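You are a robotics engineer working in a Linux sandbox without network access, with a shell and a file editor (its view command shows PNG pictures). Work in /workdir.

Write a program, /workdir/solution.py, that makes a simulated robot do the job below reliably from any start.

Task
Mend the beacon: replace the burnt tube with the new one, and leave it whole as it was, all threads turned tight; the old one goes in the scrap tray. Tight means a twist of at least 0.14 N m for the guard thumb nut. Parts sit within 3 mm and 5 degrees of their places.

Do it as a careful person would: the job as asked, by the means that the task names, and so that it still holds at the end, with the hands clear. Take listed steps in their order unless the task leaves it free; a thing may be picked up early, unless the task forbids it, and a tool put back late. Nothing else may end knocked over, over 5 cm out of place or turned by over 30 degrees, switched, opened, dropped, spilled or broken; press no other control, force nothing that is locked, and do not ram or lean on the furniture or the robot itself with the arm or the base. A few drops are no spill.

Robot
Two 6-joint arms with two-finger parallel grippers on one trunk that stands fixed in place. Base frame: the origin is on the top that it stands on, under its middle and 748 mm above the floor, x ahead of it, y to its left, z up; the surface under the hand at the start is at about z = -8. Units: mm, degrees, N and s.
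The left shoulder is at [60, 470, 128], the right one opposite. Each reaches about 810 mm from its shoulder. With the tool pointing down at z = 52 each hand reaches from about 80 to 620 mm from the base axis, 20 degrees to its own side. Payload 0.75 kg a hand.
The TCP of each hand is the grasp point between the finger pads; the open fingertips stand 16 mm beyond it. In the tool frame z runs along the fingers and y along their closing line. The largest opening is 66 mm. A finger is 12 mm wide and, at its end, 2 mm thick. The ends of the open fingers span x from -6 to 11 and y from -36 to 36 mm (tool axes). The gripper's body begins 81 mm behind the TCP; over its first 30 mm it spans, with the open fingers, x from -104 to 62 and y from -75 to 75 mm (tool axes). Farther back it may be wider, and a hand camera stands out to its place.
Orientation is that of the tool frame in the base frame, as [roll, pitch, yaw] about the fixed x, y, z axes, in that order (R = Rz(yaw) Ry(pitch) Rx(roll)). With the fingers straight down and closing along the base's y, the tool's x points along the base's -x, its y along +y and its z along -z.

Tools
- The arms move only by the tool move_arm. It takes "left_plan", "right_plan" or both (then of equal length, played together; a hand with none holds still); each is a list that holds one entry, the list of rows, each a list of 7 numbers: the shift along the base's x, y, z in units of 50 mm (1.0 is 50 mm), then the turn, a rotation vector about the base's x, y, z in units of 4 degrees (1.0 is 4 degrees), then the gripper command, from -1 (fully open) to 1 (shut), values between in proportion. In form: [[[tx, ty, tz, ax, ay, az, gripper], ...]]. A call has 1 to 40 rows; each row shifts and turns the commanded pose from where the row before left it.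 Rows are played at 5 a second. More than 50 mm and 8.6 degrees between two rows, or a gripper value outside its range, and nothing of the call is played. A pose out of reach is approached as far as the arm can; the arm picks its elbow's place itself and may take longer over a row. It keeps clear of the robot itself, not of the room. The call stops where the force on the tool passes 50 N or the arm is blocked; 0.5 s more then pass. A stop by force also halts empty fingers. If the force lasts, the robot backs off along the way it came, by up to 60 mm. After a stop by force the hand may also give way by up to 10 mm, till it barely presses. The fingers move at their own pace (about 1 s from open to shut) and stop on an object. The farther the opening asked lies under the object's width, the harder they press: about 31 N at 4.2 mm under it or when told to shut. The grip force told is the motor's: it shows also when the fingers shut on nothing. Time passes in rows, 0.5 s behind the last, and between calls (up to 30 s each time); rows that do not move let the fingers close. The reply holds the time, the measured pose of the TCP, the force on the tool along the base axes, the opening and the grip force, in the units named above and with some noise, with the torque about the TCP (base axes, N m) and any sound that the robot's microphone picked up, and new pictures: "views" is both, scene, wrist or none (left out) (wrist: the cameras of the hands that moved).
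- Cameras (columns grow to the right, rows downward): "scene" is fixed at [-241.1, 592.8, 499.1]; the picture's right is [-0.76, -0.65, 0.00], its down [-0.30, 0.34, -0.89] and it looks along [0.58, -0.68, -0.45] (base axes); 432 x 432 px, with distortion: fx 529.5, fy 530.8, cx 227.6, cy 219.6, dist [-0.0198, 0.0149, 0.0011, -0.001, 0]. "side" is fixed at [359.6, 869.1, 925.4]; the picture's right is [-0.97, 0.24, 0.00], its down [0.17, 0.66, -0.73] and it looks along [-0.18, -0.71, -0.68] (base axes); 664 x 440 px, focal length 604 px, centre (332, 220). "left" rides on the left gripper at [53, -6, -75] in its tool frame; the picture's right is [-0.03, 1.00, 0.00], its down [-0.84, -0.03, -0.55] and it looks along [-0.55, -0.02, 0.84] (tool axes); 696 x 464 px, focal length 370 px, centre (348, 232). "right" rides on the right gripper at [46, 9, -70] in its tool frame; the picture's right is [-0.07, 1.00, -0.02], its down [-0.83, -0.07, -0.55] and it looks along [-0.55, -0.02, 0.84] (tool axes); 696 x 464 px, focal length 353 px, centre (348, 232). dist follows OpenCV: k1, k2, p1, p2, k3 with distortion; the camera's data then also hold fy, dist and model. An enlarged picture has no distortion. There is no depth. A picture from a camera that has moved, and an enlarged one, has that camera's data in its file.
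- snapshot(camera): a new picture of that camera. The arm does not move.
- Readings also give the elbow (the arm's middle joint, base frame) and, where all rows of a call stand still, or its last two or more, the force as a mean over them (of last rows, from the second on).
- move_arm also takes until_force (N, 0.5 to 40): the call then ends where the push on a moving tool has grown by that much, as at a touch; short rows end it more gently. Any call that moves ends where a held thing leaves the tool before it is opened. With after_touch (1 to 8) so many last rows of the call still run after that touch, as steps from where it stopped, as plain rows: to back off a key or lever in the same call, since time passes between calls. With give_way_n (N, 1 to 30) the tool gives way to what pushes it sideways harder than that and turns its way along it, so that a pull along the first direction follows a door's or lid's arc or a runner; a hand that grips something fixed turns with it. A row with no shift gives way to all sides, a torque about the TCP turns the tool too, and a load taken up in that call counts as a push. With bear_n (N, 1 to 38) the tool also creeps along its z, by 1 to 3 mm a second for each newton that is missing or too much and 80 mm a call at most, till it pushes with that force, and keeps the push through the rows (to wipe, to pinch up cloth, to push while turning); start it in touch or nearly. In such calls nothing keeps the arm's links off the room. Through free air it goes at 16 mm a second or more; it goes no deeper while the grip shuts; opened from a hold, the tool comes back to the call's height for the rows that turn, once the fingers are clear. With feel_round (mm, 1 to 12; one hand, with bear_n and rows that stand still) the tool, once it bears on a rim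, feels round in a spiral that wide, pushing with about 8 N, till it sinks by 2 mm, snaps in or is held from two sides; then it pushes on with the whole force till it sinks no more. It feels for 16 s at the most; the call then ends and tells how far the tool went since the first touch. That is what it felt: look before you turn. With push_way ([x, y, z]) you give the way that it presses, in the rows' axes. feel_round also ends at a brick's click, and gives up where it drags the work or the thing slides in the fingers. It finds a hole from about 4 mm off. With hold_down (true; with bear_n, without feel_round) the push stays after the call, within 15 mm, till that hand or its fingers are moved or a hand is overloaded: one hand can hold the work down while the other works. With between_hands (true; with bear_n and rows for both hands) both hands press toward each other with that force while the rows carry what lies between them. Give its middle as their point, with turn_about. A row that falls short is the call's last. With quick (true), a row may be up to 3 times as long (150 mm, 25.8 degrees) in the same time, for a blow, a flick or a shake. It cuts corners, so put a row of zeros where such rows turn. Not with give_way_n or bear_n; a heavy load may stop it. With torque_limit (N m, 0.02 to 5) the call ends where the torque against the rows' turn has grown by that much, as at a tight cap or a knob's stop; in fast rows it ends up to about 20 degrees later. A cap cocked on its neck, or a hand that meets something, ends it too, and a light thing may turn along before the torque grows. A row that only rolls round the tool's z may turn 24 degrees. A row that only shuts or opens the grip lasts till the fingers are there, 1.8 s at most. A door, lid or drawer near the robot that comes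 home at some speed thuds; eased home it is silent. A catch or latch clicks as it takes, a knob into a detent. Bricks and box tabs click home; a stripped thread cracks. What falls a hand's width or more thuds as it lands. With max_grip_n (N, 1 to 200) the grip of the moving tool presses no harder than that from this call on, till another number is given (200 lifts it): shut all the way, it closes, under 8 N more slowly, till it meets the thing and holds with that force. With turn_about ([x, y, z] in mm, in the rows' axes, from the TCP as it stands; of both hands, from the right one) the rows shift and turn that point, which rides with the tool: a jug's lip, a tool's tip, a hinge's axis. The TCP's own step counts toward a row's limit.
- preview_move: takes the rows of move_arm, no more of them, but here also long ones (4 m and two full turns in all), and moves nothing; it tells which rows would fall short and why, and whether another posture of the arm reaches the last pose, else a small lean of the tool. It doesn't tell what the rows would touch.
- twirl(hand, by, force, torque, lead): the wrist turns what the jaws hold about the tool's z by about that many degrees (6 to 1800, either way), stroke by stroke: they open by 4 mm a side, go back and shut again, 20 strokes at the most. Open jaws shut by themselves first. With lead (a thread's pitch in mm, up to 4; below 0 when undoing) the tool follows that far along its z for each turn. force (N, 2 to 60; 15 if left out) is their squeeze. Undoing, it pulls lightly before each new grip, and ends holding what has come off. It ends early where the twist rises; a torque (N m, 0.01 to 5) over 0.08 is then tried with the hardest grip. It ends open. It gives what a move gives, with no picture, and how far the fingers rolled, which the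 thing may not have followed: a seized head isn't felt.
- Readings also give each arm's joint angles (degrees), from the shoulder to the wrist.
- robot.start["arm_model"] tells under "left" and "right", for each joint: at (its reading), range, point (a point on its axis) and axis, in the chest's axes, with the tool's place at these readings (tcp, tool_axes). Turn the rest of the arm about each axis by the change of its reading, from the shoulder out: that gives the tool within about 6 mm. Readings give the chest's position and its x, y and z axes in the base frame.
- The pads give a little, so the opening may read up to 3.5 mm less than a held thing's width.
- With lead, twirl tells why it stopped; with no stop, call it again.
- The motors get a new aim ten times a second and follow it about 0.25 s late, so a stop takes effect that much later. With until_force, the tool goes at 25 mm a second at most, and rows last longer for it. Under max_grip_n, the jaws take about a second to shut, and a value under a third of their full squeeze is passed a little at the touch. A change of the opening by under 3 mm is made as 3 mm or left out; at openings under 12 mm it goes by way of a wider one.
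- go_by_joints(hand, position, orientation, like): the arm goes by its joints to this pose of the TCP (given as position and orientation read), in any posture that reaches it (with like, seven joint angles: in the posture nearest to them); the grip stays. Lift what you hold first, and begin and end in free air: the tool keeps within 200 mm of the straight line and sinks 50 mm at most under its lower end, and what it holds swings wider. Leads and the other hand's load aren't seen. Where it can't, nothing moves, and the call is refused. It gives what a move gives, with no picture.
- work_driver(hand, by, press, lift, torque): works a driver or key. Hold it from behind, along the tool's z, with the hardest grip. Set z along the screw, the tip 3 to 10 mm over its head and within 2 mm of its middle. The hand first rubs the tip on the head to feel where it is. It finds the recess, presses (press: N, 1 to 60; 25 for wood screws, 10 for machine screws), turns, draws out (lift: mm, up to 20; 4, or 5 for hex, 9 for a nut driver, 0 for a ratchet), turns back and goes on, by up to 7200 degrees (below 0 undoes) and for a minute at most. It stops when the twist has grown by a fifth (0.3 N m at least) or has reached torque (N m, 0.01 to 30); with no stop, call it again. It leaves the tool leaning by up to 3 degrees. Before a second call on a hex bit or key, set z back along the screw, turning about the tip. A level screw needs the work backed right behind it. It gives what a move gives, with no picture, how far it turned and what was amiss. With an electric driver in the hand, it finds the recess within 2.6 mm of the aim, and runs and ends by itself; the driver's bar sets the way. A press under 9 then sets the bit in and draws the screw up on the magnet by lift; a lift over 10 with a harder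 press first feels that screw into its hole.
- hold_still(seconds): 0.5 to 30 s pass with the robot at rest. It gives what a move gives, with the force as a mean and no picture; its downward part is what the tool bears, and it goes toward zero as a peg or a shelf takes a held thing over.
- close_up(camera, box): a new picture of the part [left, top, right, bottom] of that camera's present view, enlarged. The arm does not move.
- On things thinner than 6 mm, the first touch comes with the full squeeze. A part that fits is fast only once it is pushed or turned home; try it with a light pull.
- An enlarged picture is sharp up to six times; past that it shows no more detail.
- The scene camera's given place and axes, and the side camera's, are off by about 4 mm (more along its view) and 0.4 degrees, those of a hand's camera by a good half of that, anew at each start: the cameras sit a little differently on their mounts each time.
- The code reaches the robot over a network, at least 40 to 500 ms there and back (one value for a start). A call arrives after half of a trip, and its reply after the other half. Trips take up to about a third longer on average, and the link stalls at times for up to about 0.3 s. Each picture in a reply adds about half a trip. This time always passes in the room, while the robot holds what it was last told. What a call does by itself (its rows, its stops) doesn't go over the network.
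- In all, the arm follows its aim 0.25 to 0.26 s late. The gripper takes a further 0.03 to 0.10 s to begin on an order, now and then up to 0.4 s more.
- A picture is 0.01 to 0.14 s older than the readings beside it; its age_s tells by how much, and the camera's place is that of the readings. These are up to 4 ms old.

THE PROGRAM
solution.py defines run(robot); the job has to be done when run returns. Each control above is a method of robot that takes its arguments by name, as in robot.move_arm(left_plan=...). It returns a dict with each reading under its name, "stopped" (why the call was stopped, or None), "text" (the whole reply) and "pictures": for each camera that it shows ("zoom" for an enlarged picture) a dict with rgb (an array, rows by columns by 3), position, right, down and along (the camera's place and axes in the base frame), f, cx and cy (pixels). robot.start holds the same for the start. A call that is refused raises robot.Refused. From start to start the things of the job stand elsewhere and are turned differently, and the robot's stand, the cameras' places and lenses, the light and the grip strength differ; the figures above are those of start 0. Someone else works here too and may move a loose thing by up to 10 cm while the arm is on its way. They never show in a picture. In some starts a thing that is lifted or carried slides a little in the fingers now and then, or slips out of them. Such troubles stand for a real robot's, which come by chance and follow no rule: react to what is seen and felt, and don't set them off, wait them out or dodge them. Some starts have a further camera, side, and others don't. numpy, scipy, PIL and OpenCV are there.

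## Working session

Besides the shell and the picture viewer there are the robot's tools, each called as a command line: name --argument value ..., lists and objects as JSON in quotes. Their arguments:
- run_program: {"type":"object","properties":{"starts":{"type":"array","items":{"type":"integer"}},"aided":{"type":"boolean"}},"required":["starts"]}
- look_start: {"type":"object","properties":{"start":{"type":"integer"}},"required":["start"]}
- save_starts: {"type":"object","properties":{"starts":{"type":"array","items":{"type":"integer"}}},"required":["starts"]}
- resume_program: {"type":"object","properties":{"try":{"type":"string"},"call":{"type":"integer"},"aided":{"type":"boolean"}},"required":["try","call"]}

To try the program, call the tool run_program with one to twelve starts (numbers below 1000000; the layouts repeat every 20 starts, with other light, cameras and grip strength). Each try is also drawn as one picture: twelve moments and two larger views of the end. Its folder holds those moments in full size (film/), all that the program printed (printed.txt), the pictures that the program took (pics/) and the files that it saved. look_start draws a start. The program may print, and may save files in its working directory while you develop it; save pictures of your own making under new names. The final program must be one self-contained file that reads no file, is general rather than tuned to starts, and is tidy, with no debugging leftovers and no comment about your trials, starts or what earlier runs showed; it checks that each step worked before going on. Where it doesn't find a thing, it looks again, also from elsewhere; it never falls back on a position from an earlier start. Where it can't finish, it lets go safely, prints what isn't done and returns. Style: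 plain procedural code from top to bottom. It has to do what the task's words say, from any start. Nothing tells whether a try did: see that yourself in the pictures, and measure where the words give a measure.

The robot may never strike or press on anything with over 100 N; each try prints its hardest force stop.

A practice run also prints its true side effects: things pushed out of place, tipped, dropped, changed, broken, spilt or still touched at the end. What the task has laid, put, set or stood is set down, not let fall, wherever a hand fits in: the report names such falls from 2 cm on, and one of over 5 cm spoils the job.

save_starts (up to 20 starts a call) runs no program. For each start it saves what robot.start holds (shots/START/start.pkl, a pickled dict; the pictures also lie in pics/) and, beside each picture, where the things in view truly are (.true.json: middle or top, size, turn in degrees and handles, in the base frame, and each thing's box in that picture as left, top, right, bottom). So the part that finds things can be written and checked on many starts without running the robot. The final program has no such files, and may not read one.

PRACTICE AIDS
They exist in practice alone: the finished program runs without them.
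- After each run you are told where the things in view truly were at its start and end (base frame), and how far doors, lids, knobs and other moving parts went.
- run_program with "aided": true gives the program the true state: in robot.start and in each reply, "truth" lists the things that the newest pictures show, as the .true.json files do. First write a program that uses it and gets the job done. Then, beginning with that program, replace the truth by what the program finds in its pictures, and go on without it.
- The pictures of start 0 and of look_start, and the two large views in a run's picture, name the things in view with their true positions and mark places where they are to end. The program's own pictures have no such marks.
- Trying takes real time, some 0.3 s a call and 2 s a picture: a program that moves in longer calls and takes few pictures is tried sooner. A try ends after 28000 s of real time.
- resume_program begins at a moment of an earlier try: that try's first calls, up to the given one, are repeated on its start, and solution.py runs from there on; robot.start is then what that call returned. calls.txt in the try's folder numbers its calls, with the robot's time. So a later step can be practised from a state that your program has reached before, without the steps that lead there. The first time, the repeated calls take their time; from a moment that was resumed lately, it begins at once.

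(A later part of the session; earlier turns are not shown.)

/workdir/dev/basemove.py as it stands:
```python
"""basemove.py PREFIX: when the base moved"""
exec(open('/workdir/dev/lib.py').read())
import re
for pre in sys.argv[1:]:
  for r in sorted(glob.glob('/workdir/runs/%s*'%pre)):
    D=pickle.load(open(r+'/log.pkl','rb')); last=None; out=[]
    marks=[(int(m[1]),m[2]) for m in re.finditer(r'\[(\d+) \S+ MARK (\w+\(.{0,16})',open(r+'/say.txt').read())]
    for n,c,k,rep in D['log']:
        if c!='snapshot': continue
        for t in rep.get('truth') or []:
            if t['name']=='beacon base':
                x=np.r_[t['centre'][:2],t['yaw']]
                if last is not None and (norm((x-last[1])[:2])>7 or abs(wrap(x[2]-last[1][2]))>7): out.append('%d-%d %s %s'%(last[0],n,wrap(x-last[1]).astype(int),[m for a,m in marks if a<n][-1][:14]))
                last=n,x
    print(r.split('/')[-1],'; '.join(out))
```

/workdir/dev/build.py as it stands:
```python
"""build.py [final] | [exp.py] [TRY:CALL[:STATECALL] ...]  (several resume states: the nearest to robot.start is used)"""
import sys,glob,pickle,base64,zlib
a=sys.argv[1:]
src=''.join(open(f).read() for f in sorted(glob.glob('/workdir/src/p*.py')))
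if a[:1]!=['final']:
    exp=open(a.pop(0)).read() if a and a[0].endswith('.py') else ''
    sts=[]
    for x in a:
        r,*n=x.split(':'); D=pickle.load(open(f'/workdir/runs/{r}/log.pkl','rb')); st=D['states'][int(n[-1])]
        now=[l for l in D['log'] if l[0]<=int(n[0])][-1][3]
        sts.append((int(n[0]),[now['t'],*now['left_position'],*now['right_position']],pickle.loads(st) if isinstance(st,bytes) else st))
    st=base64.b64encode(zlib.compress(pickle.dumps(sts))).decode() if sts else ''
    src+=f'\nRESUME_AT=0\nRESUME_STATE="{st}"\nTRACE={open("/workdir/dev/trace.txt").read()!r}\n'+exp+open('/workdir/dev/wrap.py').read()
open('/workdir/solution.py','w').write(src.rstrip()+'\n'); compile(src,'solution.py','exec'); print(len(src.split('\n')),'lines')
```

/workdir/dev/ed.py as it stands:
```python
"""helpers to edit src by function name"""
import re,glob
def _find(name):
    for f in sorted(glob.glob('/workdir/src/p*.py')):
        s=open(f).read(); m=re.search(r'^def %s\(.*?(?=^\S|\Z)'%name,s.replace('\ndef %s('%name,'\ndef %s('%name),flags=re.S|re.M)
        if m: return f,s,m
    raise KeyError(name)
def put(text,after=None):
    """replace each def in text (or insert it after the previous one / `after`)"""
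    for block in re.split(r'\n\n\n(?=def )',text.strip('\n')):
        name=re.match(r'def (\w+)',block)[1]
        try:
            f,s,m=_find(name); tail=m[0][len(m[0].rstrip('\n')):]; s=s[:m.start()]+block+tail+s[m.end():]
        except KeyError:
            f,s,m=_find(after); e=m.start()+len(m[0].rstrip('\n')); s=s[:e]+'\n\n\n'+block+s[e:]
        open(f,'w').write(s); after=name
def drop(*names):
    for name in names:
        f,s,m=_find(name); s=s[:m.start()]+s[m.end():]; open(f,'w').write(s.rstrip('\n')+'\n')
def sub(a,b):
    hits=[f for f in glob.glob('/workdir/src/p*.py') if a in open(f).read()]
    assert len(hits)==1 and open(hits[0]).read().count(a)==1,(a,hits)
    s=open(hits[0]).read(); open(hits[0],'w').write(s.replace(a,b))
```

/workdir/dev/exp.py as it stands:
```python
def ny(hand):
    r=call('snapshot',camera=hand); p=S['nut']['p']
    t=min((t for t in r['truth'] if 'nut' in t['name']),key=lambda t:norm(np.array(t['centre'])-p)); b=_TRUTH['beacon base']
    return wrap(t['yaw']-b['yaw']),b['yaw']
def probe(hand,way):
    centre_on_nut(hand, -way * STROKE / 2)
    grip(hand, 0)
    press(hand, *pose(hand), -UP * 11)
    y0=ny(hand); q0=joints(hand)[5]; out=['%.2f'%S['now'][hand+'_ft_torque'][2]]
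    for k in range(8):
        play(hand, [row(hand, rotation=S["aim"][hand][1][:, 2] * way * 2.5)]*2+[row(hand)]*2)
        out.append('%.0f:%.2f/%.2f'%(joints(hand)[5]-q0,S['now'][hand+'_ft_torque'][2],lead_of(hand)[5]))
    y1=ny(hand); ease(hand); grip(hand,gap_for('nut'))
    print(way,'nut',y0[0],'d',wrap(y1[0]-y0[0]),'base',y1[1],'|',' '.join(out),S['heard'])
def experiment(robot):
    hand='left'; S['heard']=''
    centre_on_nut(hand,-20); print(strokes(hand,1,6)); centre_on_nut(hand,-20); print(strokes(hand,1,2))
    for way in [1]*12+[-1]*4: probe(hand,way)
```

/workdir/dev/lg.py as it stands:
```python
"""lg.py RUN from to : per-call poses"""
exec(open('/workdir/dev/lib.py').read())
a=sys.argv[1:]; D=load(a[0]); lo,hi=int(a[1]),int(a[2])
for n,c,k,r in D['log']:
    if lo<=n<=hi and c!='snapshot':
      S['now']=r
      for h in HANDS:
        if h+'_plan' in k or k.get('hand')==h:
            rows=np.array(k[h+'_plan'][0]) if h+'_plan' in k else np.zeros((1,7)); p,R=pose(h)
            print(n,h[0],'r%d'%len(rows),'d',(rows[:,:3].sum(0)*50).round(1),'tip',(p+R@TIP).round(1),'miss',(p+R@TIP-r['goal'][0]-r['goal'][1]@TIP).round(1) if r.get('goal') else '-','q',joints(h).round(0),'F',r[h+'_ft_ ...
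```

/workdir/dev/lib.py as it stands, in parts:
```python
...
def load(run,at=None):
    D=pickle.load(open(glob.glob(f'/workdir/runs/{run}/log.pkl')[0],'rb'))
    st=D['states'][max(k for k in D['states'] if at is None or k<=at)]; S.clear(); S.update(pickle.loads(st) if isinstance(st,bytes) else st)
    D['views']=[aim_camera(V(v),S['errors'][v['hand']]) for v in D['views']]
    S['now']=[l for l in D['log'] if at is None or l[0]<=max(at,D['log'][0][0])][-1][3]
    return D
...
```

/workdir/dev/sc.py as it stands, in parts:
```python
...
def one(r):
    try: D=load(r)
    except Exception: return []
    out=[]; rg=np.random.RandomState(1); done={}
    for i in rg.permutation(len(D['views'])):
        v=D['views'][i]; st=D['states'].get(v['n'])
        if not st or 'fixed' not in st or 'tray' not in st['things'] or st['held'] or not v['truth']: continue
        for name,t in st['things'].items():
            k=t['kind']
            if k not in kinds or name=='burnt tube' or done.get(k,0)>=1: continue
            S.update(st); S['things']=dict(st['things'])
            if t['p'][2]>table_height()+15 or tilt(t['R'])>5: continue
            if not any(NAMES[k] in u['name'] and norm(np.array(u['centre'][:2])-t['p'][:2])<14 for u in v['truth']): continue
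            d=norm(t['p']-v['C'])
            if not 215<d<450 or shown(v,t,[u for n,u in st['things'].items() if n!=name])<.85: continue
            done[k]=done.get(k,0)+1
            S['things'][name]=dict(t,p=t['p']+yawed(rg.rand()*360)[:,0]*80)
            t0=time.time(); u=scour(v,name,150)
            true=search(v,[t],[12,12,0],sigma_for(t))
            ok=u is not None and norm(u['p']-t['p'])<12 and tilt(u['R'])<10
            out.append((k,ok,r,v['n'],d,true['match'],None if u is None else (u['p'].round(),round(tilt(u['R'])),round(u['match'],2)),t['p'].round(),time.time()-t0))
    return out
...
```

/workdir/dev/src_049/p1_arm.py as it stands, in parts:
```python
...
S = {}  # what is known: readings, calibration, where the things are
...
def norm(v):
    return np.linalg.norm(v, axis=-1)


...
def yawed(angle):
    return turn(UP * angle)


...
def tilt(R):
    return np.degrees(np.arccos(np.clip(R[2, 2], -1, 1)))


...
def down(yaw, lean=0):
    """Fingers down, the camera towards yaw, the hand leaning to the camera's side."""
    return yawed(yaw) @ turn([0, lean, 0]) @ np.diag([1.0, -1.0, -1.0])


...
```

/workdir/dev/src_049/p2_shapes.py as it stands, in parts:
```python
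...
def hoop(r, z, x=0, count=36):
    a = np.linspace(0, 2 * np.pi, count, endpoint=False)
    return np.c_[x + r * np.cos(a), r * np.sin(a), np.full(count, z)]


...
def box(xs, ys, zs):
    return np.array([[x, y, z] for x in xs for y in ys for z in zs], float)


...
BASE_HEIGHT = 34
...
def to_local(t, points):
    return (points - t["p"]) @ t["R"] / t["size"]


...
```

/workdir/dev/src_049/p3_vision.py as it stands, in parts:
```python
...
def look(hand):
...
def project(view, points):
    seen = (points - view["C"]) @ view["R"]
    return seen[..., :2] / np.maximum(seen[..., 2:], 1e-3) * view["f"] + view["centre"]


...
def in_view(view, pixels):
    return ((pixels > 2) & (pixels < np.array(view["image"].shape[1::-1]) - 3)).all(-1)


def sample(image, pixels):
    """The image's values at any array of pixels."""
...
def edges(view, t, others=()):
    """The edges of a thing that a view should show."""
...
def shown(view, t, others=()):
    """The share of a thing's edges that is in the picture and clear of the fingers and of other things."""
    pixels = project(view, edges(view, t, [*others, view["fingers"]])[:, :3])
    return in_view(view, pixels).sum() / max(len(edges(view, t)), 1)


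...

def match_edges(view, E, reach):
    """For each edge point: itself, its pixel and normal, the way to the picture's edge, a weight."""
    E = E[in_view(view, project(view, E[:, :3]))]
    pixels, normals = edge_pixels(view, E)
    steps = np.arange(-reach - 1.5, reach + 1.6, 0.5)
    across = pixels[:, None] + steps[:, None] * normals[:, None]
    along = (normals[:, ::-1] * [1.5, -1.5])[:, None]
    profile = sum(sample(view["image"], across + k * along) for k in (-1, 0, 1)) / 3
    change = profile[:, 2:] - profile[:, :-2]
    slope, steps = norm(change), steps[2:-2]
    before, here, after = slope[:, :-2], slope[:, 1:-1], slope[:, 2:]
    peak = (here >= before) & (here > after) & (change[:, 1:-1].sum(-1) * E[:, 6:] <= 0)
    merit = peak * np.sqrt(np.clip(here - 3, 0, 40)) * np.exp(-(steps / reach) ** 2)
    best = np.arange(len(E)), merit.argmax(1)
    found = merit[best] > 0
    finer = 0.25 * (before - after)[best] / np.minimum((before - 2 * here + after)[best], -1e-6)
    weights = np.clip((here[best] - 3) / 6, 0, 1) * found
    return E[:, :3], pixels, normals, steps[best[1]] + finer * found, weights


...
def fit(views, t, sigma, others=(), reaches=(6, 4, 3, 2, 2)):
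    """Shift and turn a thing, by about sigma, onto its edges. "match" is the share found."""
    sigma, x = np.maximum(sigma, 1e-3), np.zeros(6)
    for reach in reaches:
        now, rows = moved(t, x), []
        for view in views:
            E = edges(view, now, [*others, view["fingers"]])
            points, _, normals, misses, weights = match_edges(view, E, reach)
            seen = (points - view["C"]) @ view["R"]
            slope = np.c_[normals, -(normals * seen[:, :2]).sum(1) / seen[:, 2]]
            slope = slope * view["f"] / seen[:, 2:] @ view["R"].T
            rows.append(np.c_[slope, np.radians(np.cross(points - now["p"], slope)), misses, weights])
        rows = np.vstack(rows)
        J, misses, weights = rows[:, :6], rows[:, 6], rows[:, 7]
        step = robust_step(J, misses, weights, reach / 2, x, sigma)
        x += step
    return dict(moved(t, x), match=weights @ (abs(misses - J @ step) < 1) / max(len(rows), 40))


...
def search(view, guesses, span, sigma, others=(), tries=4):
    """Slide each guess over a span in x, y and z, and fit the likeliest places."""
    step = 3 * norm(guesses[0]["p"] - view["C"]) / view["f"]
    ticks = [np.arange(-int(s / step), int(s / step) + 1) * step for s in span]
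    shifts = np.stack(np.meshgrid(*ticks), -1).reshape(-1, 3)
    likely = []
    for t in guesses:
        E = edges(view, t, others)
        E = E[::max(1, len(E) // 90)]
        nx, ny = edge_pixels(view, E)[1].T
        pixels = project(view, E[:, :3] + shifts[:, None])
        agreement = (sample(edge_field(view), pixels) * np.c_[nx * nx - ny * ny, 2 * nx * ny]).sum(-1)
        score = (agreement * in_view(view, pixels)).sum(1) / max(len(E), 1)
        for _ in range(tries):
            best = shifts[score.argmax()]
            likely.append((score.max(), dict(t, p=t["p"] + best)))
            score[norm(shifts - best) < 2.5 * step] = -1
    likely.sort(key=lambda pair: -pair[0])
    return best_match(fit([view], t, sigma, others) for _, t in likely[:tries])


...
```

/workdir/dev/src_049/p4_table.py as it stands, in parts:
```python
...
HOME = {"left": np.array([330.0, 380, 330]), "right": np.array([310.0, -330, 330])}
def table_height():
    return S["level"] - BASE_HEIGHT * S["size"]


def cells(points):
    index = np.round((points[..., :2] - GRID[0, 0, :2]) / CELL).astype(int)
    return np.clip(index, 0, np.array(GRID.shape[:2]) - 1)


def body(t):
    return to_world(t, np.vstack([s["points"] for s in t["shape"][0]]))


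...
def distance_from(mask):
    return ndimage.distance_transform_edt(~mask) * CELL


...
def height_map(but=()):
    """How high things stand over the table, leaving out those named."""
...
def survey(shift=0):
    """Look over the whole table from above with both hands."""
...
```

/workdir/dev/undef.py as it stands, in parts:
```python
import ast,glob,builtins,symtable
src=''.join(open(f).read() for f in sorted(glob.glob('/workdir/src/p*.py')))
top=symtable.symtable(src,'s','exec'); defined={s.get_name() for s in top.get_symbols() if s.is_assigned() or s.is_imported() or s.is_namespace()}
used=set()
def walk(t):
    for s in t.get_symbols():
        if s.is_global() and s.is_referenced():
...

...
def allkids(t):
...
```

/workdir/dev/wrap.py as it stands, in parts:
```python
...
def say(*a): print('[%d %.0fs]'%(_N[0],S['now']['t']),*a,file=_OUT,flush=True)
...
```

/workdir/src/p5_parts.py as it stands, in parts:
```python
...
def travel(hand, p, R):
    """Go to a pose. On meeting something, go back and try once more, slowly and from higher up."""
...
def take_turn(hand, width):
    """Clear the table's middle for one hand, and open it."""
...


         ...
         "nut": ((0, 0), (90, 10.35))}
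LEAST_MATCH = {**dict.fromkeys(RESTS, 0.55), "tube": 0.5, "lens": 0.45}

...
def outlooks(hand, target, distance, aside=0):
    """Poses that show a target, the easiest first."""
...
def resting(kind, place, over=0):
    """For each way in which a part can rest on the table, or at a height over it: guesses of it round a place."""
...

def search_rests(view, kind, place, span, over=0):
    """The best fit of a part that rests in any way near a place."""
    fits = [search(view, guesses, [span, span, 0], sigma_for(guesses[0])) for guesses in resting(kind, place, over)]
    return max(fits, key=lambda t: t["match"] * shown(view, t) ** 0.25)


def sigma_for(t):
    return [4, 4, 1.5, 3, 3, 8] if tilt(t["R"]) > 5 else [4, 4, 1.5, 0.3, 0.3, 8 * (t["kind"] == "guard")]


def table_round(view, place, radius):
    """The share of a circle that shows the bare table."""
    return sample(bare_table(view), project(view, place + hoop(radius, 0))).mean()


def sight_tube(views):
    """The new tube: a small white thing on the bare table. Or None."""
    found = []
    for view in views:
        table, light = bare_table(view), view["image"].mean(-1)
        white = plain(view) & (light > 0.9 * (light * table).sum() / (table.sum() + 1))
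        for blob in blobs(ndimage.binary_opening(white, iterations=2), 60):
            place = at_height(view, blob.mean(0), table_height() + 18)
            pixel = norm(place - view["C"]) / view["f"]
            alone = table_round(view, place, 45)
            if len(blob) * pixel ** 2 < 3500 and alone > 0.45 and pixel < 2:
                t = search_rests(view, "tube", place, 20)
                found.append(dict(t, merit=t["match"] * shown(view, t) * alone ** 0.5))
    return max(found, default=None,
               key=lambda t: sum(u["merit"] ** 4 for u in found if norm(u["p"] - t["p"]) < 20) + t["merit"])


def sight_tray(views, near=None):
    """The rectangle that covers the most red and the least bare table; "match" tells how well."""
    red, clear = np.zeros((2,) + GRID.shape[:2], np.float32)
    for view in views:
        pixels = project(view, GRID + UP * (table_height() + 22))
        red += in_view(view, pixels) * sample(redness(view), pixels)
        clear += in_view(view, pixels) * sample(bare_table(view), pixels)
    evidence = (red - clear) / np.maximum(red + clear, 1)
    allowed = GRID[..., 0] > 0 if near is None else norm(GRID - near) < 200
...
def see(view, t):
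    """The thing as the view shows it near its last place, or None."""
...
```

```bash
cd /workdir; python - <<'E'
import sys; sys.path.insert(0,'dev')
from ed import *
sub('''def match_edges(view, E, reach):''','''def gain_for(t):
    """The clear lens has faint edges."""
    return 2 if t.get("kind") == "lens" else 1


def match_edges(view, E, reach, gain=1):''')
sub('''    change = profile[:, 2:] - profile[:, :-2]
''','''    change = gain * (profile[:, 2:] - profile[:, :-2])
''')
sub('''points, _, normals, misses, weights = match_edges(view, E, reach)''','''points, _, normals, misses, weights = match_edges(view, E, reach, gain_for(t))''')
put('''
def edge_field(view, gain=1):
    """The direction of the edges round each pixel, as a doubled angle."""
    if ("field", gain) not in view:
        gx, gy = cv2.Sobel(view["image"], -1, 1, 0) * gain / 8, cv2.Sobel(view["image"], -1, 0, 1) * gain / 8
        xx, xy, yy = (gx * gx).sum(2), (gx * gy).sum(2), (gy * gy).sum(2)
        field = np.dstack([xx - yy, 2 * xy]) / (xx + yy + 30)[..., None]
        view["field", gain] = cv2.GaussianBlur(field, (0, 0), 1.5)
    return view["field", gain]
''')
sub('''        agreement = (sample(edge_field(view), pixels) * np.c_[nx * nx - ny * ny, 2 * nx * ny]).sum(-1)
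''','''        agreement = (sample(edge_field(view, gain_for(t)), pixels) * np.c_[nx * nx - ny * ny, 2 * nx * ny]).sum(-1)
''')
put('''
def merit(view, t):
    """What a sighting is worth: less where it is partly hidden, or has a part lie that was set down standing."""
    fallen = tilt(t["R"]) > 10 and t["kind"] != "tube"
    return t["match"] * shown(view, t) ** 0.3 * (1 - 0.2 * fallen)
''',after='resting')
put('''
def search_rests(view, kind, place, span, over=0):
    """The best fit of a part that rests in any way near a place."""
    fits = [search(view, guesses, [span, span, 0], sigma_for(guesses[0])) for guesses in resting(kind, place, over)]
    return max(fits, key=lambda t: merit(view, t))


def scour(view, name, radius):
    """The sightings of a loose part within a radius of its last place."""
    t, found = S["things"][name], []
    others = [u for key, u in S["things"].items() if key not in (name, "tray")]
    heights = height_map(but=[name, "tray"])
    to_open_table = distance_from(heights == 0)
    steps = 60 * np.arange(-round(radius / 60), round(radius / 60) + 1)
    middle = np.r_[(0.3 * t["p"] + 0.7 * body(t).mean(0))[:2], table_height()]
    for place in middle + box(steps, steps, (0,)):
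        near = norm(place - middle) < radius + 30 and norm(place - view["C"]) < 520
        corners = project(view, place + hoop(25, 0, count=4))
        if not (near and to_open_table[tuple(cells(place))] < 55 and in_view(view, corners).any()):
            continue
        on_base = (abs(to_local(S["base"], place)[:2]) < [110, 80]).all()
        for over in (0, BASE_HEIGHT)[:1 + on_base]:
            u = search_rests(view, t["kind"], place, 32, over)
            foot = np.r_[body(u).mean(0)[:2], table_height()]
            if over:
                free = abs(heights[tuple(cells(foot))] - over) < 4
            else:
                free = (to_open_table[tuple(cells(body(u)).T)].mean() < 8
                        and table_round(view, foot, norm((body(u) - foot)[:, :2]).max() + 15) > 0.3)
            if free and u["match"] > LEAST_MATCH[t["kind"]] and shown(view, u, others) > 0.5:
                found.append(dict(u, merit=merit(view, u) * (0.9 if over else 1)))
    return found


def look_closely(hand, name):
    """A loose part as it is seen from near by, or None. A weak sighting counts once a second view agrees."""
    t, weak = S["things"][name], []
    for outlook in outlooks(hand, body(t).mean(0), 250 if t["kind"] == "guard" else 200)[:3]:
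        travel(hand, *outlook)
        view = look(hand)
        seen = max(filter(None, [see(view, t), *scour(view, name, 0)]), default=None, key=lambda u: merit(view, u))
        if seen and (seen["match"] > 0.7 or any(norm(body(seen).mean(0) - middle) < 4 for middle in weak)):
            return seen
        if not seen and not weak:
            break
        weak += [body(seen).mean(0)] if seen else []
    return None


def find(hand, name):
    """Look for a loose part where it was, then round there, then all over the table."""
    last, tried = S["things"][name], []
    take_turn(hand, 66)
    seen = look_closely(hand, name)
    for outlook in outlooks(hand, last["p"], 330)[:3] + [None]:
        if seen:
            break
        travel(hand, *outlook or (HOME[hand], down(180)))
        views = [look(hand)] if outlook else survey()
        hints = [hint for view in views for hint in scour(view, name, 150 if outlook else 600)]
        for _ in range(2 if outlook else 8):
            hints = [t for t in hints if all(norm(body(t).mean(0) - middle) > 15 for middle in tried)]
            if hints and not seen:
                S["things"][name] = max(hints, key=lambda t: t["merit"])
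                tried.append(body(S["things"][name]).mean(0))
                seen = look_closely(hand, name)
        S["things"][name] = last
    if not seen:
        raise RuntimeError(f"the {name} was not found")
    if name == "guard" and seen["R"][:, 0] @ last["R"][:, 0] < 0:  # it looks the same from either side
        seen = dict(seen, R=seen["R"] @ yawed(180))
    S["things"][name] = seen
    return seen
''')
sub('''"tube": 0.5, "lens": 0.45}''','''"tube": 0.5, "lens": 0.5}''')
E
sed -i "s/u=scour(v,name,150)/u=max(scour(v,name,150),default=None,key=lambda u:u['merit'])/" dev/sc.py; python dev/undef.py; time OMP_NUM_THREADS=1 timeout 570 python dev/sc.py lens,ring,nut 044 046 050
```

```text
unused ['bar', 'run']
long lines 0
lens 16 / 16 time 8.1 true match pct [0.65 0.74 0.85]
ring 26 / 27 time 7.1 true match pct [0.5  0.7  0.81]
    start58 638 d278 m0.50 (array([289., 179.,  15.]), 90, np.float64(0.66)) [266. 144.  -4.]
nut 33 / 34 time 6.4 true match pct [0.68 0.76 0.84]
    start32 435 d241 m0.79 (array([339., 163.,  -8.]), 0, np.float64(0.79)) [339. 221.  -9.]
real	4m35.555s
user	8m59.858s
sys	0m4.058s
```

```bash
cd /workdir; grep -n "guard" runs/050_start97/say.txt | cut -c1-170; python dev/basemove.py 050; python dev/mover.py 050 | cut -c1-250; grep -h "!" runs/050_*/say.txt | grep -v "torque grew\|left the tool\|snap\|pop" | cut -c1-140 | head -20
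```

```text
26:[308 576s] MARK take_off(right guard)
27:[314 588s]   sight_on_beacon(right guard 0) -> <guard [257.6 -44.3  31.4] yaw -89.3 tilt 0.8 m 0.73>
28:[343 617s]   take_off(right guard) -> None
71:[753 1052s] MARK put_on(right guard)
72:[757 1057s] MARK stand_up(right guard)
73:[760 1062s]   look_closely(right guard) -> None
74:[764 1080s]   look_closely(right guard) -> <guard [  69.2 -229.9   -7.4] yaw 91.1 tilt 0.2 m 0.89>
75:[764 1080s]   find(right guard) -> <guard [  69.2 -229.9   -7.4] yaw 91.1 tilt 0.2 m 0.89>
76:[764 1080s]   stand_up(right guard) -> <guard [  69.2 -229.9   -7.4] yaw 91.1 tilt 0.2 m 0.89>
79:[840 1158s]   sight_on_beacon(right guard 0) -> <guard [256.8 -46.3  31.6] yaw -90.2 tilt 0.6 m 0.69>
80:[840 1158s]   put_on(right guard) -> None
050_start81 1316-1325 [ 6  6 12] turn_tight(rig
050_start82 
050_start83 906-910 [ 2 10 -3] turn_tight(rig
050_start84 
050_start85 
050_start86 239-248 [3 7 1] take_off(left ; 942-946 [ 20  -1 -19] turn_tight(rig; 977-985 [ 13 -12 -16] turn_tight(rig
050_start88 
050_start91 
050_start93 1058-1066 [-9  8 13] turn_tight(lef
050_start94 
050_start97 1237-1247 [21  6 19] turn_tight(lef
050_start98 
050_start82 628 636 clear inner lens [314. 304.] [242. 329.] 76
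050_start83 998 1008 guard thumb nut [220. 130.] [129. 123.] 91
050_start97 376 379 wire guard [  71. -168.] [  71. -228.] 60
050_start97 1237 1247 guard thumb nut [282. -94.] [321. -81.] 41
[1203 1601s]   !  stopped in row 2 (right hand): it sank and bears again, or is held fro [0.03, 0.05]
[1039 1370s]   !  stopped in row 2 (left hand): it sank and bears again, or is held from [-0.03, -0.04]
[856 1381s]   !  stopped in row 2 (left hand): it sank and bears again, or is held from [0.01, -0.01]
```

```bash
cd /workdir; time OMP_NUM_THREADS=1 timeout 570 python dev/sc.py dome,guard,tube 046 050
```

```text
dome 13 / 13 time 6.9 true match pct [0.88 0.93 0.97]
guard 11 / 12 time 19.3 true match pct [0.74 0.77 0.87]
    start84 433 d276 m0.91 None [265. 279.  -4.]
tube 21 / 23 time 17.6 true match pct [0.65 0.69 0.81]
    start75 609 d219 m0.68 (array([-78., 154.,  13.]), 104, np.float64(0.7)) [-81. 148.   6.]
    start94 116 d294 m0.68 (array([129., 111.,  16.]), 102, np.float64(0.65)) [123. 109.   7.]
real	6m25.922s
user	12m8.354s
sys	0m4.353s
```

```bash
cd /workdir; python dev/lg.py 050_start97 1226 1262 | cut -c1-170; echo; python dev/lg.py 050_start81 1315 1326 | cut -c1-170; echo;  python dev/lg.py 050_start93 1057 1067 | cut -c1-170; grep -A12 "spin(left 1)" runs/050_start97/say.txt | cut -c1-100
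```

```text
1226 l r6 d [-2.4 -0.3  6.3] tip [250.3  21.   39.3] miss [ 0.7 -0.7  0.6] q [-67.  40.  72.  -0.  64.  -9.] F [3.7, -7.8, -1.3] T -0.11 w 30.0 0.0  
1227 l r1 d [ 2.4  1.1 -5.7] tip [250.2  21.3  38.2] miss - q [-67.  40.  72.  -0.  64.  -9.] F [2.7, -4.3, -0.7] T 0.0 w 30.0 0.1  
1228 l r2 d [0. 0. 0.] tip [249.8  20.7  39.1] miss - q [-67.  40.  72.  -0.  64.  -9.] F [2.0, -3.6, 1.9] T 0.01 w 19.8 32.8  
1229 l r4 d [ -2.7   8.2 -23.7] tip [249.8  20.8  39.1] miss - q [-67.  40.  72.  -0.  64.  -9.] F [-0.6, -1.1, 16.9] T 0.05 w 19.8 33.0  
1230 l r16 d [0. 0. 0.] tip [250.1  21.2  38.3] miss - q [-67.  40.  72.  -1.  64.  21.] F [1.0, -1.1, 2.5] T -0.42 w 18.2 33.1 stopped in row 14 (left hand): the torque 
1231 l r2 d [0. 0. 0.] tip [252.7  21.8  38.8] miss - q [-67.  40.  72.  -0.  64.  20.] F [1.4, -2.1, 1.3] T -0.11 w 29.3 0.1  
1233 l r5 d [-2.6 -0.2  5.6] tip [248.2  21.8  37.9] miss [-0.1  0.4 -0.9] q [-67.  40.  72.   0.  64. -12.] F [4.0, -7.7, -1.4] T -0.08 w 29.3 0.4  
1234 l r1 d [ 2.4  1.  -5.2] tip [248.1  22.3  37.4] miss - q [-67.  40.  72.   0.  64. -12.] F [-0.1, 0.2, -0.5] T -0.07 w 29.3 0.0  
1235 l r2 d [0. 0. 0.] tip [249.2  23.   37.9] miss - q [-67.  40.  72.   1.  64. -12.] F [-0.3, 0.5, 2.6] T -0.11 w 22.4 33.5  
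1236 l r2 d [0. 0. 0.] tip [246.9  21.6  38.6] miss - q [-67.  40.  72.   0.  64. -12.] F [-0.6, -1.2, 1.8] T -0.12 w 29.3 0.0  
1238 l r1 d [ 2.4  1.3 -5.4] tip [246.8  21.9  38.8] miss [-1.7  0.5  0.2] q [-67.  40.  72.  -0.  64. -12.] F [-2.9, 4.1, 2.0] T 0.05 w 29.3 0.1  
1239 l r1 d [ 2.4 -0.8 -0.1] tip [247.2  21.9  38.7] miss [-1.3  0.5 -0.1] q [-67.  40.  72.  -0.  64. -12.] F [-2.7, 3.6, 4.4] T 0.1 w 29.3 0.0  
1240 l r1 d [ 1.1 -0.3 -0.2] tip [250.   21.5  35.8] miss [ 1.5  0.1 -2.9] q [-67.  40.  72.   0.  64. -12.] F [-3.1, 3.2, 1.6] T 0.08 w 29.6 0.8  
1241 l r1 d [-2.1 -1.2  6. ] tip [250.   21.4  35.8] miss - q [-67.  40.  72.   0.  63. -12.] F [-0.7, -2.0, -0.8] T -0.09 w 29.6 0.4  
1242 l r2 d [0. 0. 0.] tip [247.7  20.   35.5] miss - q [-67.  40.  72.   0.  63. -12.] F [0.3, -1.6, 0.0] T -0.05 w 20.5 32.5  
1243 l r4 d [ -3.4   7.8 -23.3] tip [247.7  20.   35.5] miss - q [-67.  40.  72.   0.  63. -13.] F [-0.7, -1.1, 14.4] T -0.18 w 20.5 32.9  
1244 l r8 d [0. 0. 0.] tip [247.5  22.   34.1] miss - q [-67.  40.  72.  -0.  64.   6.] F [-3.4, 3.0, 14.2] T 0.6 w 23.2 33.0  
1245 l r3 d [ 0.1 -7.9 21.5] tip [248.6  23.8  34.1] miss - q [-67.  40.  72.   0.  64.   6.] F [-0.4, 0.0, -0.2] T 0.09 w 22.4 32.5  
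1246 l r2 d [0. 0. 0.] tip [248.9  23.7  34.1] miss - q [-67.  40.  72.   0.  64.   6.] F [-0.6, 0.9, -0.9] T 0.01 w 29.6 0.0  
1249 l r3 d [ 1.5 -4.4  0.7] tip [251.7  19.4  39.8] miss [0.5 1.5 0.2] q [-67.  40.  71.   2.  65. -12.] F [-1.9, 6.1, -0.6] T -0.05 w 29.6 0.0  
1250 l r1 d [-1.2 -2.7 -0.2] tip [251.2  16.8  40. ] miss [ 0.  -1.1  0.2] q [-67.  41.  70.   2.  65. -12.] F [-3.1, 5.0, -0.1] T 0.04 w 29.6 0.1  
1251 l r2 d [3.4 0.6 6.9] tip [250.9  15.8  40.2] miss - q [-67.  41.  70.   2.  65. -12.] F [-1.3, 4.0, -1.8] T -0.07 w 29.6 0.2  
1252 l r2 d [0. 0. 0.] tip [252.3  16.4  40.5] miss - q [-67.  41.  70.   2.  65. -12.] F [-0.6, -0.5, 0.4] T -0.13 w 19.4 33.0  
1253 l r4 d [ -4.1   8.1 -23.7] tip [252.3  16.4  40.4] miss - q [-67.  41.  70.   2.  65. -12.] F [1.3, -1.3, 15.0] T -0.15 w 19.4 32.9  
1254 l r8 d [0. 0. 0.] tip [251.8  16.8  38.5] miss - q [-67.  41.  70.   1.  65.   6.] F [-1.9, 2.0, 12.3] T 0.41 w 18.6 32.7  
1255 l r4 d [ 3.9 -8.6 22.2] tip [251.8  16.8  38.5] miss - q [-67.  41.  70.   1.  65.   6.] F [-0.1, -0.6, 0.4] T 0.02 w 18.6 32.6  
1256 l r2 d [0. 0. 0.] tip [252.9  16.8  38.6] miss - q [-67.  41.  70.   1.  65.   6.] F [0.8, -2.1, -2.0] T -0.06 w 29.6 0.1  
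1258 l r1 d [1.2 0.1 0. ] tip [252.9  16.8  38.7] miss - q [-67.  41.  70.   1.  65.   6.] F [-0.6, 0.1, -0.5] T -0.08 w 29.6 0.0  
1259 l r2 d [0. 0. 0.] tip [252.9  16.8  38.7] miss - q [-67.  41.  70.   1.  65.   6.] F [0.1, 0.4, -1.9] T -0.06 w 29.6 0.0  
1260 l r3 d [ 0.2 -0.6 19.8] tip [253.   16.4  51.8] miss [ 0.1 -0.4  1.1] q [-67.  40.  69.   1.  67.   6.] F [-0.4, -0.6, -4.1] T -0.09 w 29.6 0.1  
1261 l r2 d [-0.   1.7 24.6] tip [253.2  17.3  77.4] miss [0.3 0.5 1.3] q [-67.  38.  67.   1.  71.   6.] F [-0.1, 0.4, -3.9] T 0.0 w 29.6 0.0  
1262 l r2 d [-0.6  1.2 19.8] tip [253.5  17.2  97.1] miss [ 0.3 -0.1 -0.4] q [-67.  38.  64.   1.  74.   6.] F [0.9, -0.7, -3.3] T -0.07 w 29.6 0.1  

1317 r r5 d [ 0.2  3.9 -3.6] tip [182.6  12.9  40. ] miss [-0.4  1.2 -0.7] q [ 75.  45.  62.   0.  77. 105.] F [-1.4, -5.1, 1.4] T -0.07 w 29.2 0.1  
1318 r r1 d [ 1.3 -3.  -0.9] tip [184.3  11.6  39.3] miss [ 1.2 -0.1 -0.7] q [ 75.  45.  62.  -0.  77. 105.] F [-1.0, -4.8, 0.5] T 0.05 w 29.4 1.1  
1319 r r1 d [-1.8  0.6  0.8] tip [184.4  11.4  39.4] miss [ 1.3 -0.3  0.1] q [ 75.  45.  62.  -0.  77. 105.] F [-0.9, -4.1, -0.1] T 0.05 w 29.7 1.7  
1320 r r1 d [-0.9  0.7  3.1] tip [184.3  11.7  39.3] miss - q [ 75.  45.  62.   0.  77. 105.] F [0.6, 1.0, 0.2] T -0.05 w 29.4 0.7  
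1321 r r2 d [0. 0. 0.] tip [186.1   9.3  39.8] miss - q [ 75.  45.  62.   0.  78. 105.] F [0.6, -1.8, 4.0] T -0.17 w 20.0 32.6  
1322 r r4 d [ -1.2  -9.2 -23.9] tip [186.2   9.2  39.7] miss - q [ 75.  45.  62.  -0.  78. 105.] F [-1.5, -3.0, 17.1] T -0.13 w 20.0 32.9  
1323 r r8 d [0. 0. 0.] tip [187.1   6.8  40.2] miss - q [ 75.  45.  62.  -0.  79. 121.] F [0.4, 2.0, 3.4] T -0.07 w 19.3 33.0 stopped in row 8 (right hand): the torque gr
1324 r r2 d [0. 0. 0.] tip [187.8   7.4  40.6] miss - q [ 75.  45.  62.  -0.  78. 121.] F [1.6, 2.4, 0.5] T -0.05 w 29.2 0.1  
1326 r r1 d [0.7 0.5 0.4] tip [187.8   7.3  40.6] miss - q [ 75.  45.  62.  -0.  78. 121.] F [-0.3, -2.1, -0.4] T -0.1 w 29.2 0.1  

1059 l r6 d [-0.1 -0.  -0.2] tip [165.7   4.6  42.2] miss [-0.8 -0.7 -1.1] q [ -77.   41.   70.    1.   74. -148.] F [0.6, -3.1, 0.8] T -0.08 w 29.6 0.0  
1060 l r1 d [-0.6  0.  -0.3] tip [165.8   4.4  42.2] miss - q [ -77.   41.   70.    1.   74. -148.] F [1.4, -3.6, 0.4] T -0.08 w 29.6 0.0  
1061 l r2 d [0. 0. 0.] tip [167.6   6.2  42.5] miss - q [ -77.   41.   70.    2.   74. -148.] F [1.2, -1.6, 0.6] T -0.14 w 20.1 32.9  
1062 l r4 d [ -1.2   8.4 -19.5] tip [167.7   6.3  42.5] miss - q [ -77.   40.   70.    2.   74. -148.] F [1.6, -1.7, 14.8] T -0.05 w 20.1 33.3  
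1063 l r8 d [0. 0. 0.] tip [169.    8.   42.3] miss - q [ -77.   40.   70.    2.   74. -129.] F [0.4, 2.3, 14.8] T 0.15 w 18.7 32.8  
1064 l r3 d [ 5.2 -5.7 19.6] tip [168.9   7.9  42.3] miss - q [ -77.   41.   70.    2.   74. -129.] F [-0.5, 1.3, -0.9] T -0.03 w 18.7 32.8  
1065 l r2 d [0. 0. 0.] tip [166.6   9.4  43.1] miss - q [ -77.   40.   70.    2.   75. -129.] F [-1.1, 2.3, -0.9] T -0.05 w 29.9 0.0  
[1200 1766s]   spin(left 1) -> 6.56
[1208 1779s]   wrench(left 1 0.24) -> 0.25
[1216 1795s]   wrench(left 1 0.24) -> 0.34
[1224 1810s]   wrench(left 1 0.24) -> 0.36
[1230 1820s]   !  stopped in row 14 (left hand): the torque grew by the amount asked; th [-0.42, -0.
[1231 1821s]   wrench(left 1 0.20) -> inf
[1246 1843s]   wrench(left 1) -> 0.60
[1256 1856s]   wrench(left 1) -> 0.41
[1257 1856s]   tighten(left) -> None
[1261 1860s]   turn_tight(left <nut [263.2  18.5  37.2] yaw -83.3 tilt 0.1 m 0.92>) -> True
[1261 1860s]   screw_on(second nut) -> None
[1263 1865s] MARK end
[1263 1865s] real 2070.8012738227844 cpu 86.906028849
```

```bash
cd /workdir; cat > dev/offs.py <<'E'
"""offs.py PREFIX..: parts' mean offsets from the base during the nut phase (truth)"""
exec(open('/workdir/dev/lib.py').read())
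import re
for r in [r for p in sys.argv[1:] for r in sorted(glob.glob('/workdir/runs/%s_*'%p))]:
    m=re.search(r'\[(\d+) \S+ MARK screw_on\(second',open(r+'/say.txt').read())
    if not m: continue
    D=pickle.load(open(r+'/log.pkl','rb')); O={}; seen=set()
    for v in D['views']:
        T={t['name']:t for t in v['truth'] or []}
        if v['n']>int(m[1]) and 'beacon base' in T:
            b=T['beacon base']
            for k in ('new tube','reflector ring','clear inner lens','amber dome','wire guard'):
                if k in T:
                    key=(k,tuple(T[k]['centre']),tuple(b['centre']))
                    if key in seen: continue
                    seen.add(key); O.setdefault(k,[]).append(np.r_[(np.array(T[k]['centre'])-b['centre'])@yawed(b['yaw']),T[k].get('tilt',0)])
    print(r.split('/')[-1],' '.join('%s %.1f z%.0f t%d (%d)'%(k.split()[-1],norm(np.mean(o,0)[:2]),np.mean(o,0)[2],o[-1][3],len(o)) for k,o in O.items()))
E
python dev/offs.py 044 046 050
```

```text
044_start28 tube 0.0 z25 t0 (11) ring 0.2 z16 t0 (13) dome 1.9 z42 t0 (12) guard 1.4 z55 t0 (14)
044_start29 tube 0.0 z25 t0 (4) dome 0.2 z42 t0 (6) guard 1.2 z56 t0 (6)
044_start31 tube 0.2 z26 t0 (8) ring 0.5 z17 t0 (10) lens 0.7 z36 t0 (9) dome 1.0 z43 t0 (11) guard 1.5 z57 t0 (12)
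044_start33 tube 0.0 z26 t0 (8) ring 0.2 z17 t0 (12) dome 0.4 z44 t0 (12) guard 1.3 z58 t0 (13)
044_start37 tube 0.0 z26 t0 (6) dome 0.7 z44 t0 (12) guard 1.1 z57 t0 (10)
044_start44 tube 0.0 z25 t0 (11) dome 0.5 z43 t0 (15) guard 1.0 z56 t0 (14)
044_start50 tube 0.2 z27 t0 (6) ring 0.6 z18 t0 (7) dome 1.5 z46 t0 (7) guard 0.6 z60 t0 (7)
044_start58 tube 0.0 z25 t0 (9) dome 0.4 z42 t0 (11) guard 0.4 z55 t0 (12)
046_start60 
046_start61 tube 0.0 z25 t0 (12) dome 1.3 z42 t0 (14) guard 0.6 z55 t0 (17)
046_start66 tube 0.0 z26 t0 (10) dome 2.1 z44 t0 (14) guard 1.0 z57 t0 (12)
046_start67 tube 0.2 z25 t0 (6) dome 1.0 z42 t0 (7) guard 0.7 z56 t0 (6)
046_start69 tube 0.0 z25 t0 (6) dome 1.3 z42 t0 (8) guard 1.0 z56 t0 (10)
046_start70 tube 0.0 z27 t0 (6) ring 0.3 z18 t0 (9) lens 0.8 z38 t0 (11) dome 1.8 z46 t0 (8) guard 0.9 z60 t0 (8)
046_start72 tube 0.1 z25 t0 (11) ring 0.3 z16 t0 (15) dome 1.7 z42 t0 (13) guard 1.2 z56 t0 (11)
046_start75 tube 0.0 z26 t0 (3) dome 0.6 z44 t0 (4) guard 0.4 z57 t0 (5)
046_start76 tube 0.0 z25 t0 (3) ring 0.7 z16 t0 (4) lens 0.4 z36 t0 (5) dome 0.0 z43 t0 (5) guard 0.8 z56 t0 (5)
046_start77 tube 0.0 z26 t0 (24) ring 0.8 z17 t0 (30) dome 1.1 z44 t0 (30) guard 0.9 z57 t0 (29)
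046_start79 tube 0.0 z25 t0 (13) ring 0.4 z16 t0 (19) lens 0.6 z36 t0 (19) dome 0.4 z43 t0 (16) guard 0.1 z56 t0 (16)
050_start81 tube 0.2 z25 t0 (11) ring 1.0 z16 t0 (13) dome 1.5 z42 t0 (14) guard 0.4 z55 t0 (11)
050_start83 tube 0.0 z26 t0 (10) dome 0.7 z44 t0 (13) guard 0.7 z57 t0 (15)
050_start84 tube 0.0 z25 t0 (12) dome 1.6 z43 t0 (19) guard 0.9 z56 t0 (18)
050_start85 tube 0.0 z26 t0 (10) lens 0.6 z37 t0 (14) dome 0.4 z44 t0 (14) guard 0.6 z57 t0 (11)
050_start86 tube 0.1 z26 t0 (11) dome 0.8 z44 t0 (12) guard 1.0 z57 t0 (14)
050_start88 tube 0.0 z25 t0 (13) dome 1.0 z42 t0 (17) guard 1.4 z55 t0 (16)
050_start91 tube 0.2 z26 t0 (8) lens 0.6 z36 t0 (11) dome 0.6 z43 t0 (9) guard 0.9 z57 t0 (9)
050_start93 tube 0.0 z26 t0 (7) ring 0.2 z17 t0 (10) lens 0.6 z37 t0 (11) dome 1.4 z44 t0 (13) guard 1.1 z58 t0 (12)
050_start94 tube 0.0 z26 t0 (7) dome 0.5 z45 t0 (8) guard 0.5 z59 t0 (10)
050_start97 tube 0.0 z26 t0 (10) dome 1.5 z44 t0 (15) guard 0.6 z57 t0 (17)
050_start98 tube 0.0 z25 t0 (9) dome 1.1 z42 t0 (15) guard 0.8 z55 t0 (15)
```

View /workdir/runs/050_start94/film.png

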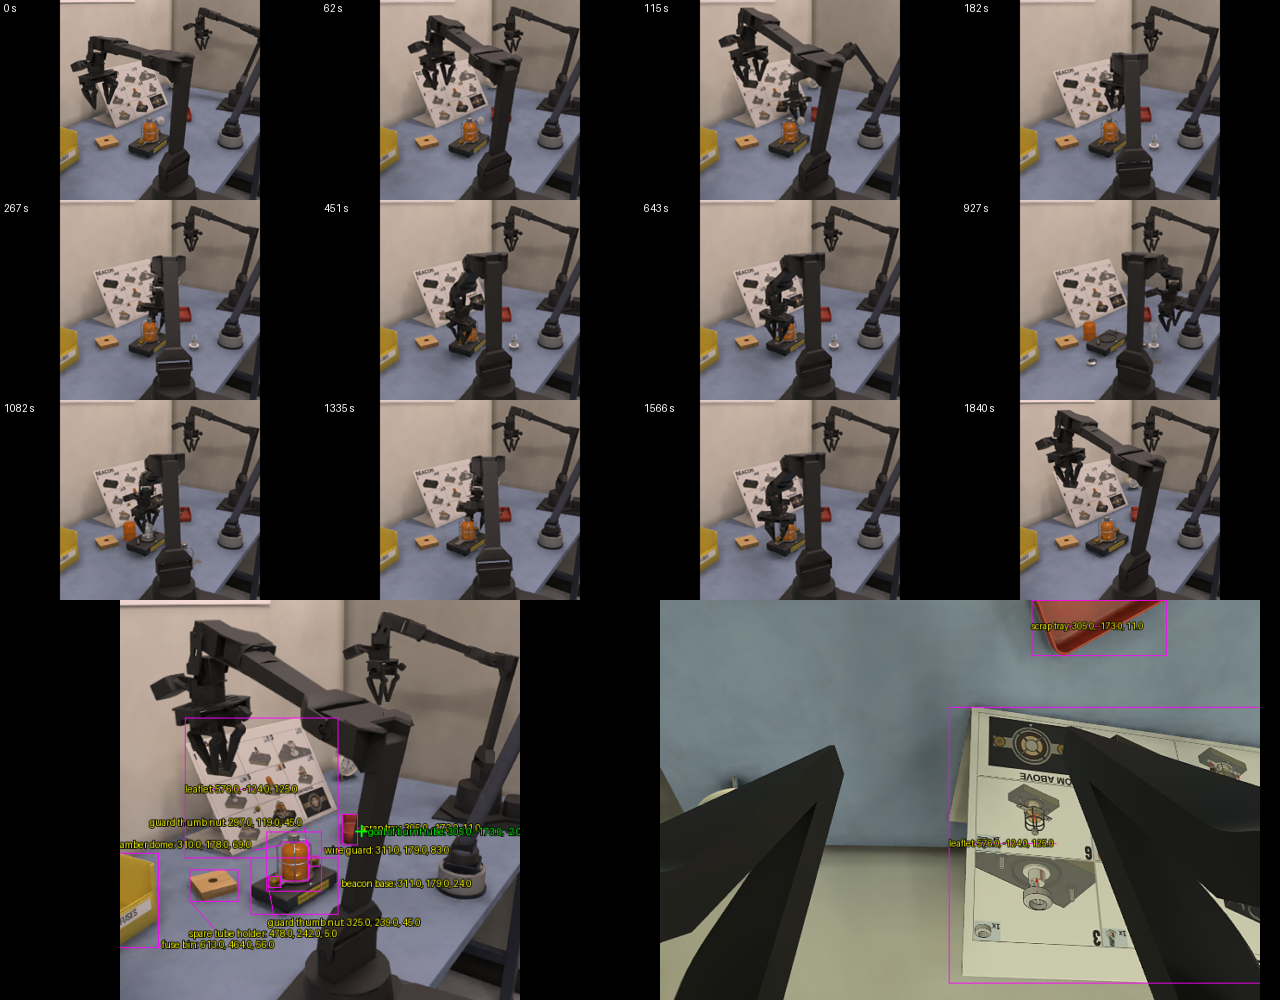

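```bash
cd /workdir; python - <<'E'
exec(open('/workdir/dev/lib.py').read())
D=load('050_start94')
print([(v['n'],t['centre']) for v in D['views'] for t in v['truth'] if t['name']=='burnt tube'][-1])
E
python dev/build.py
```

```text
(1300, [301.0, -163.0, 27.0])
2223 lines
```

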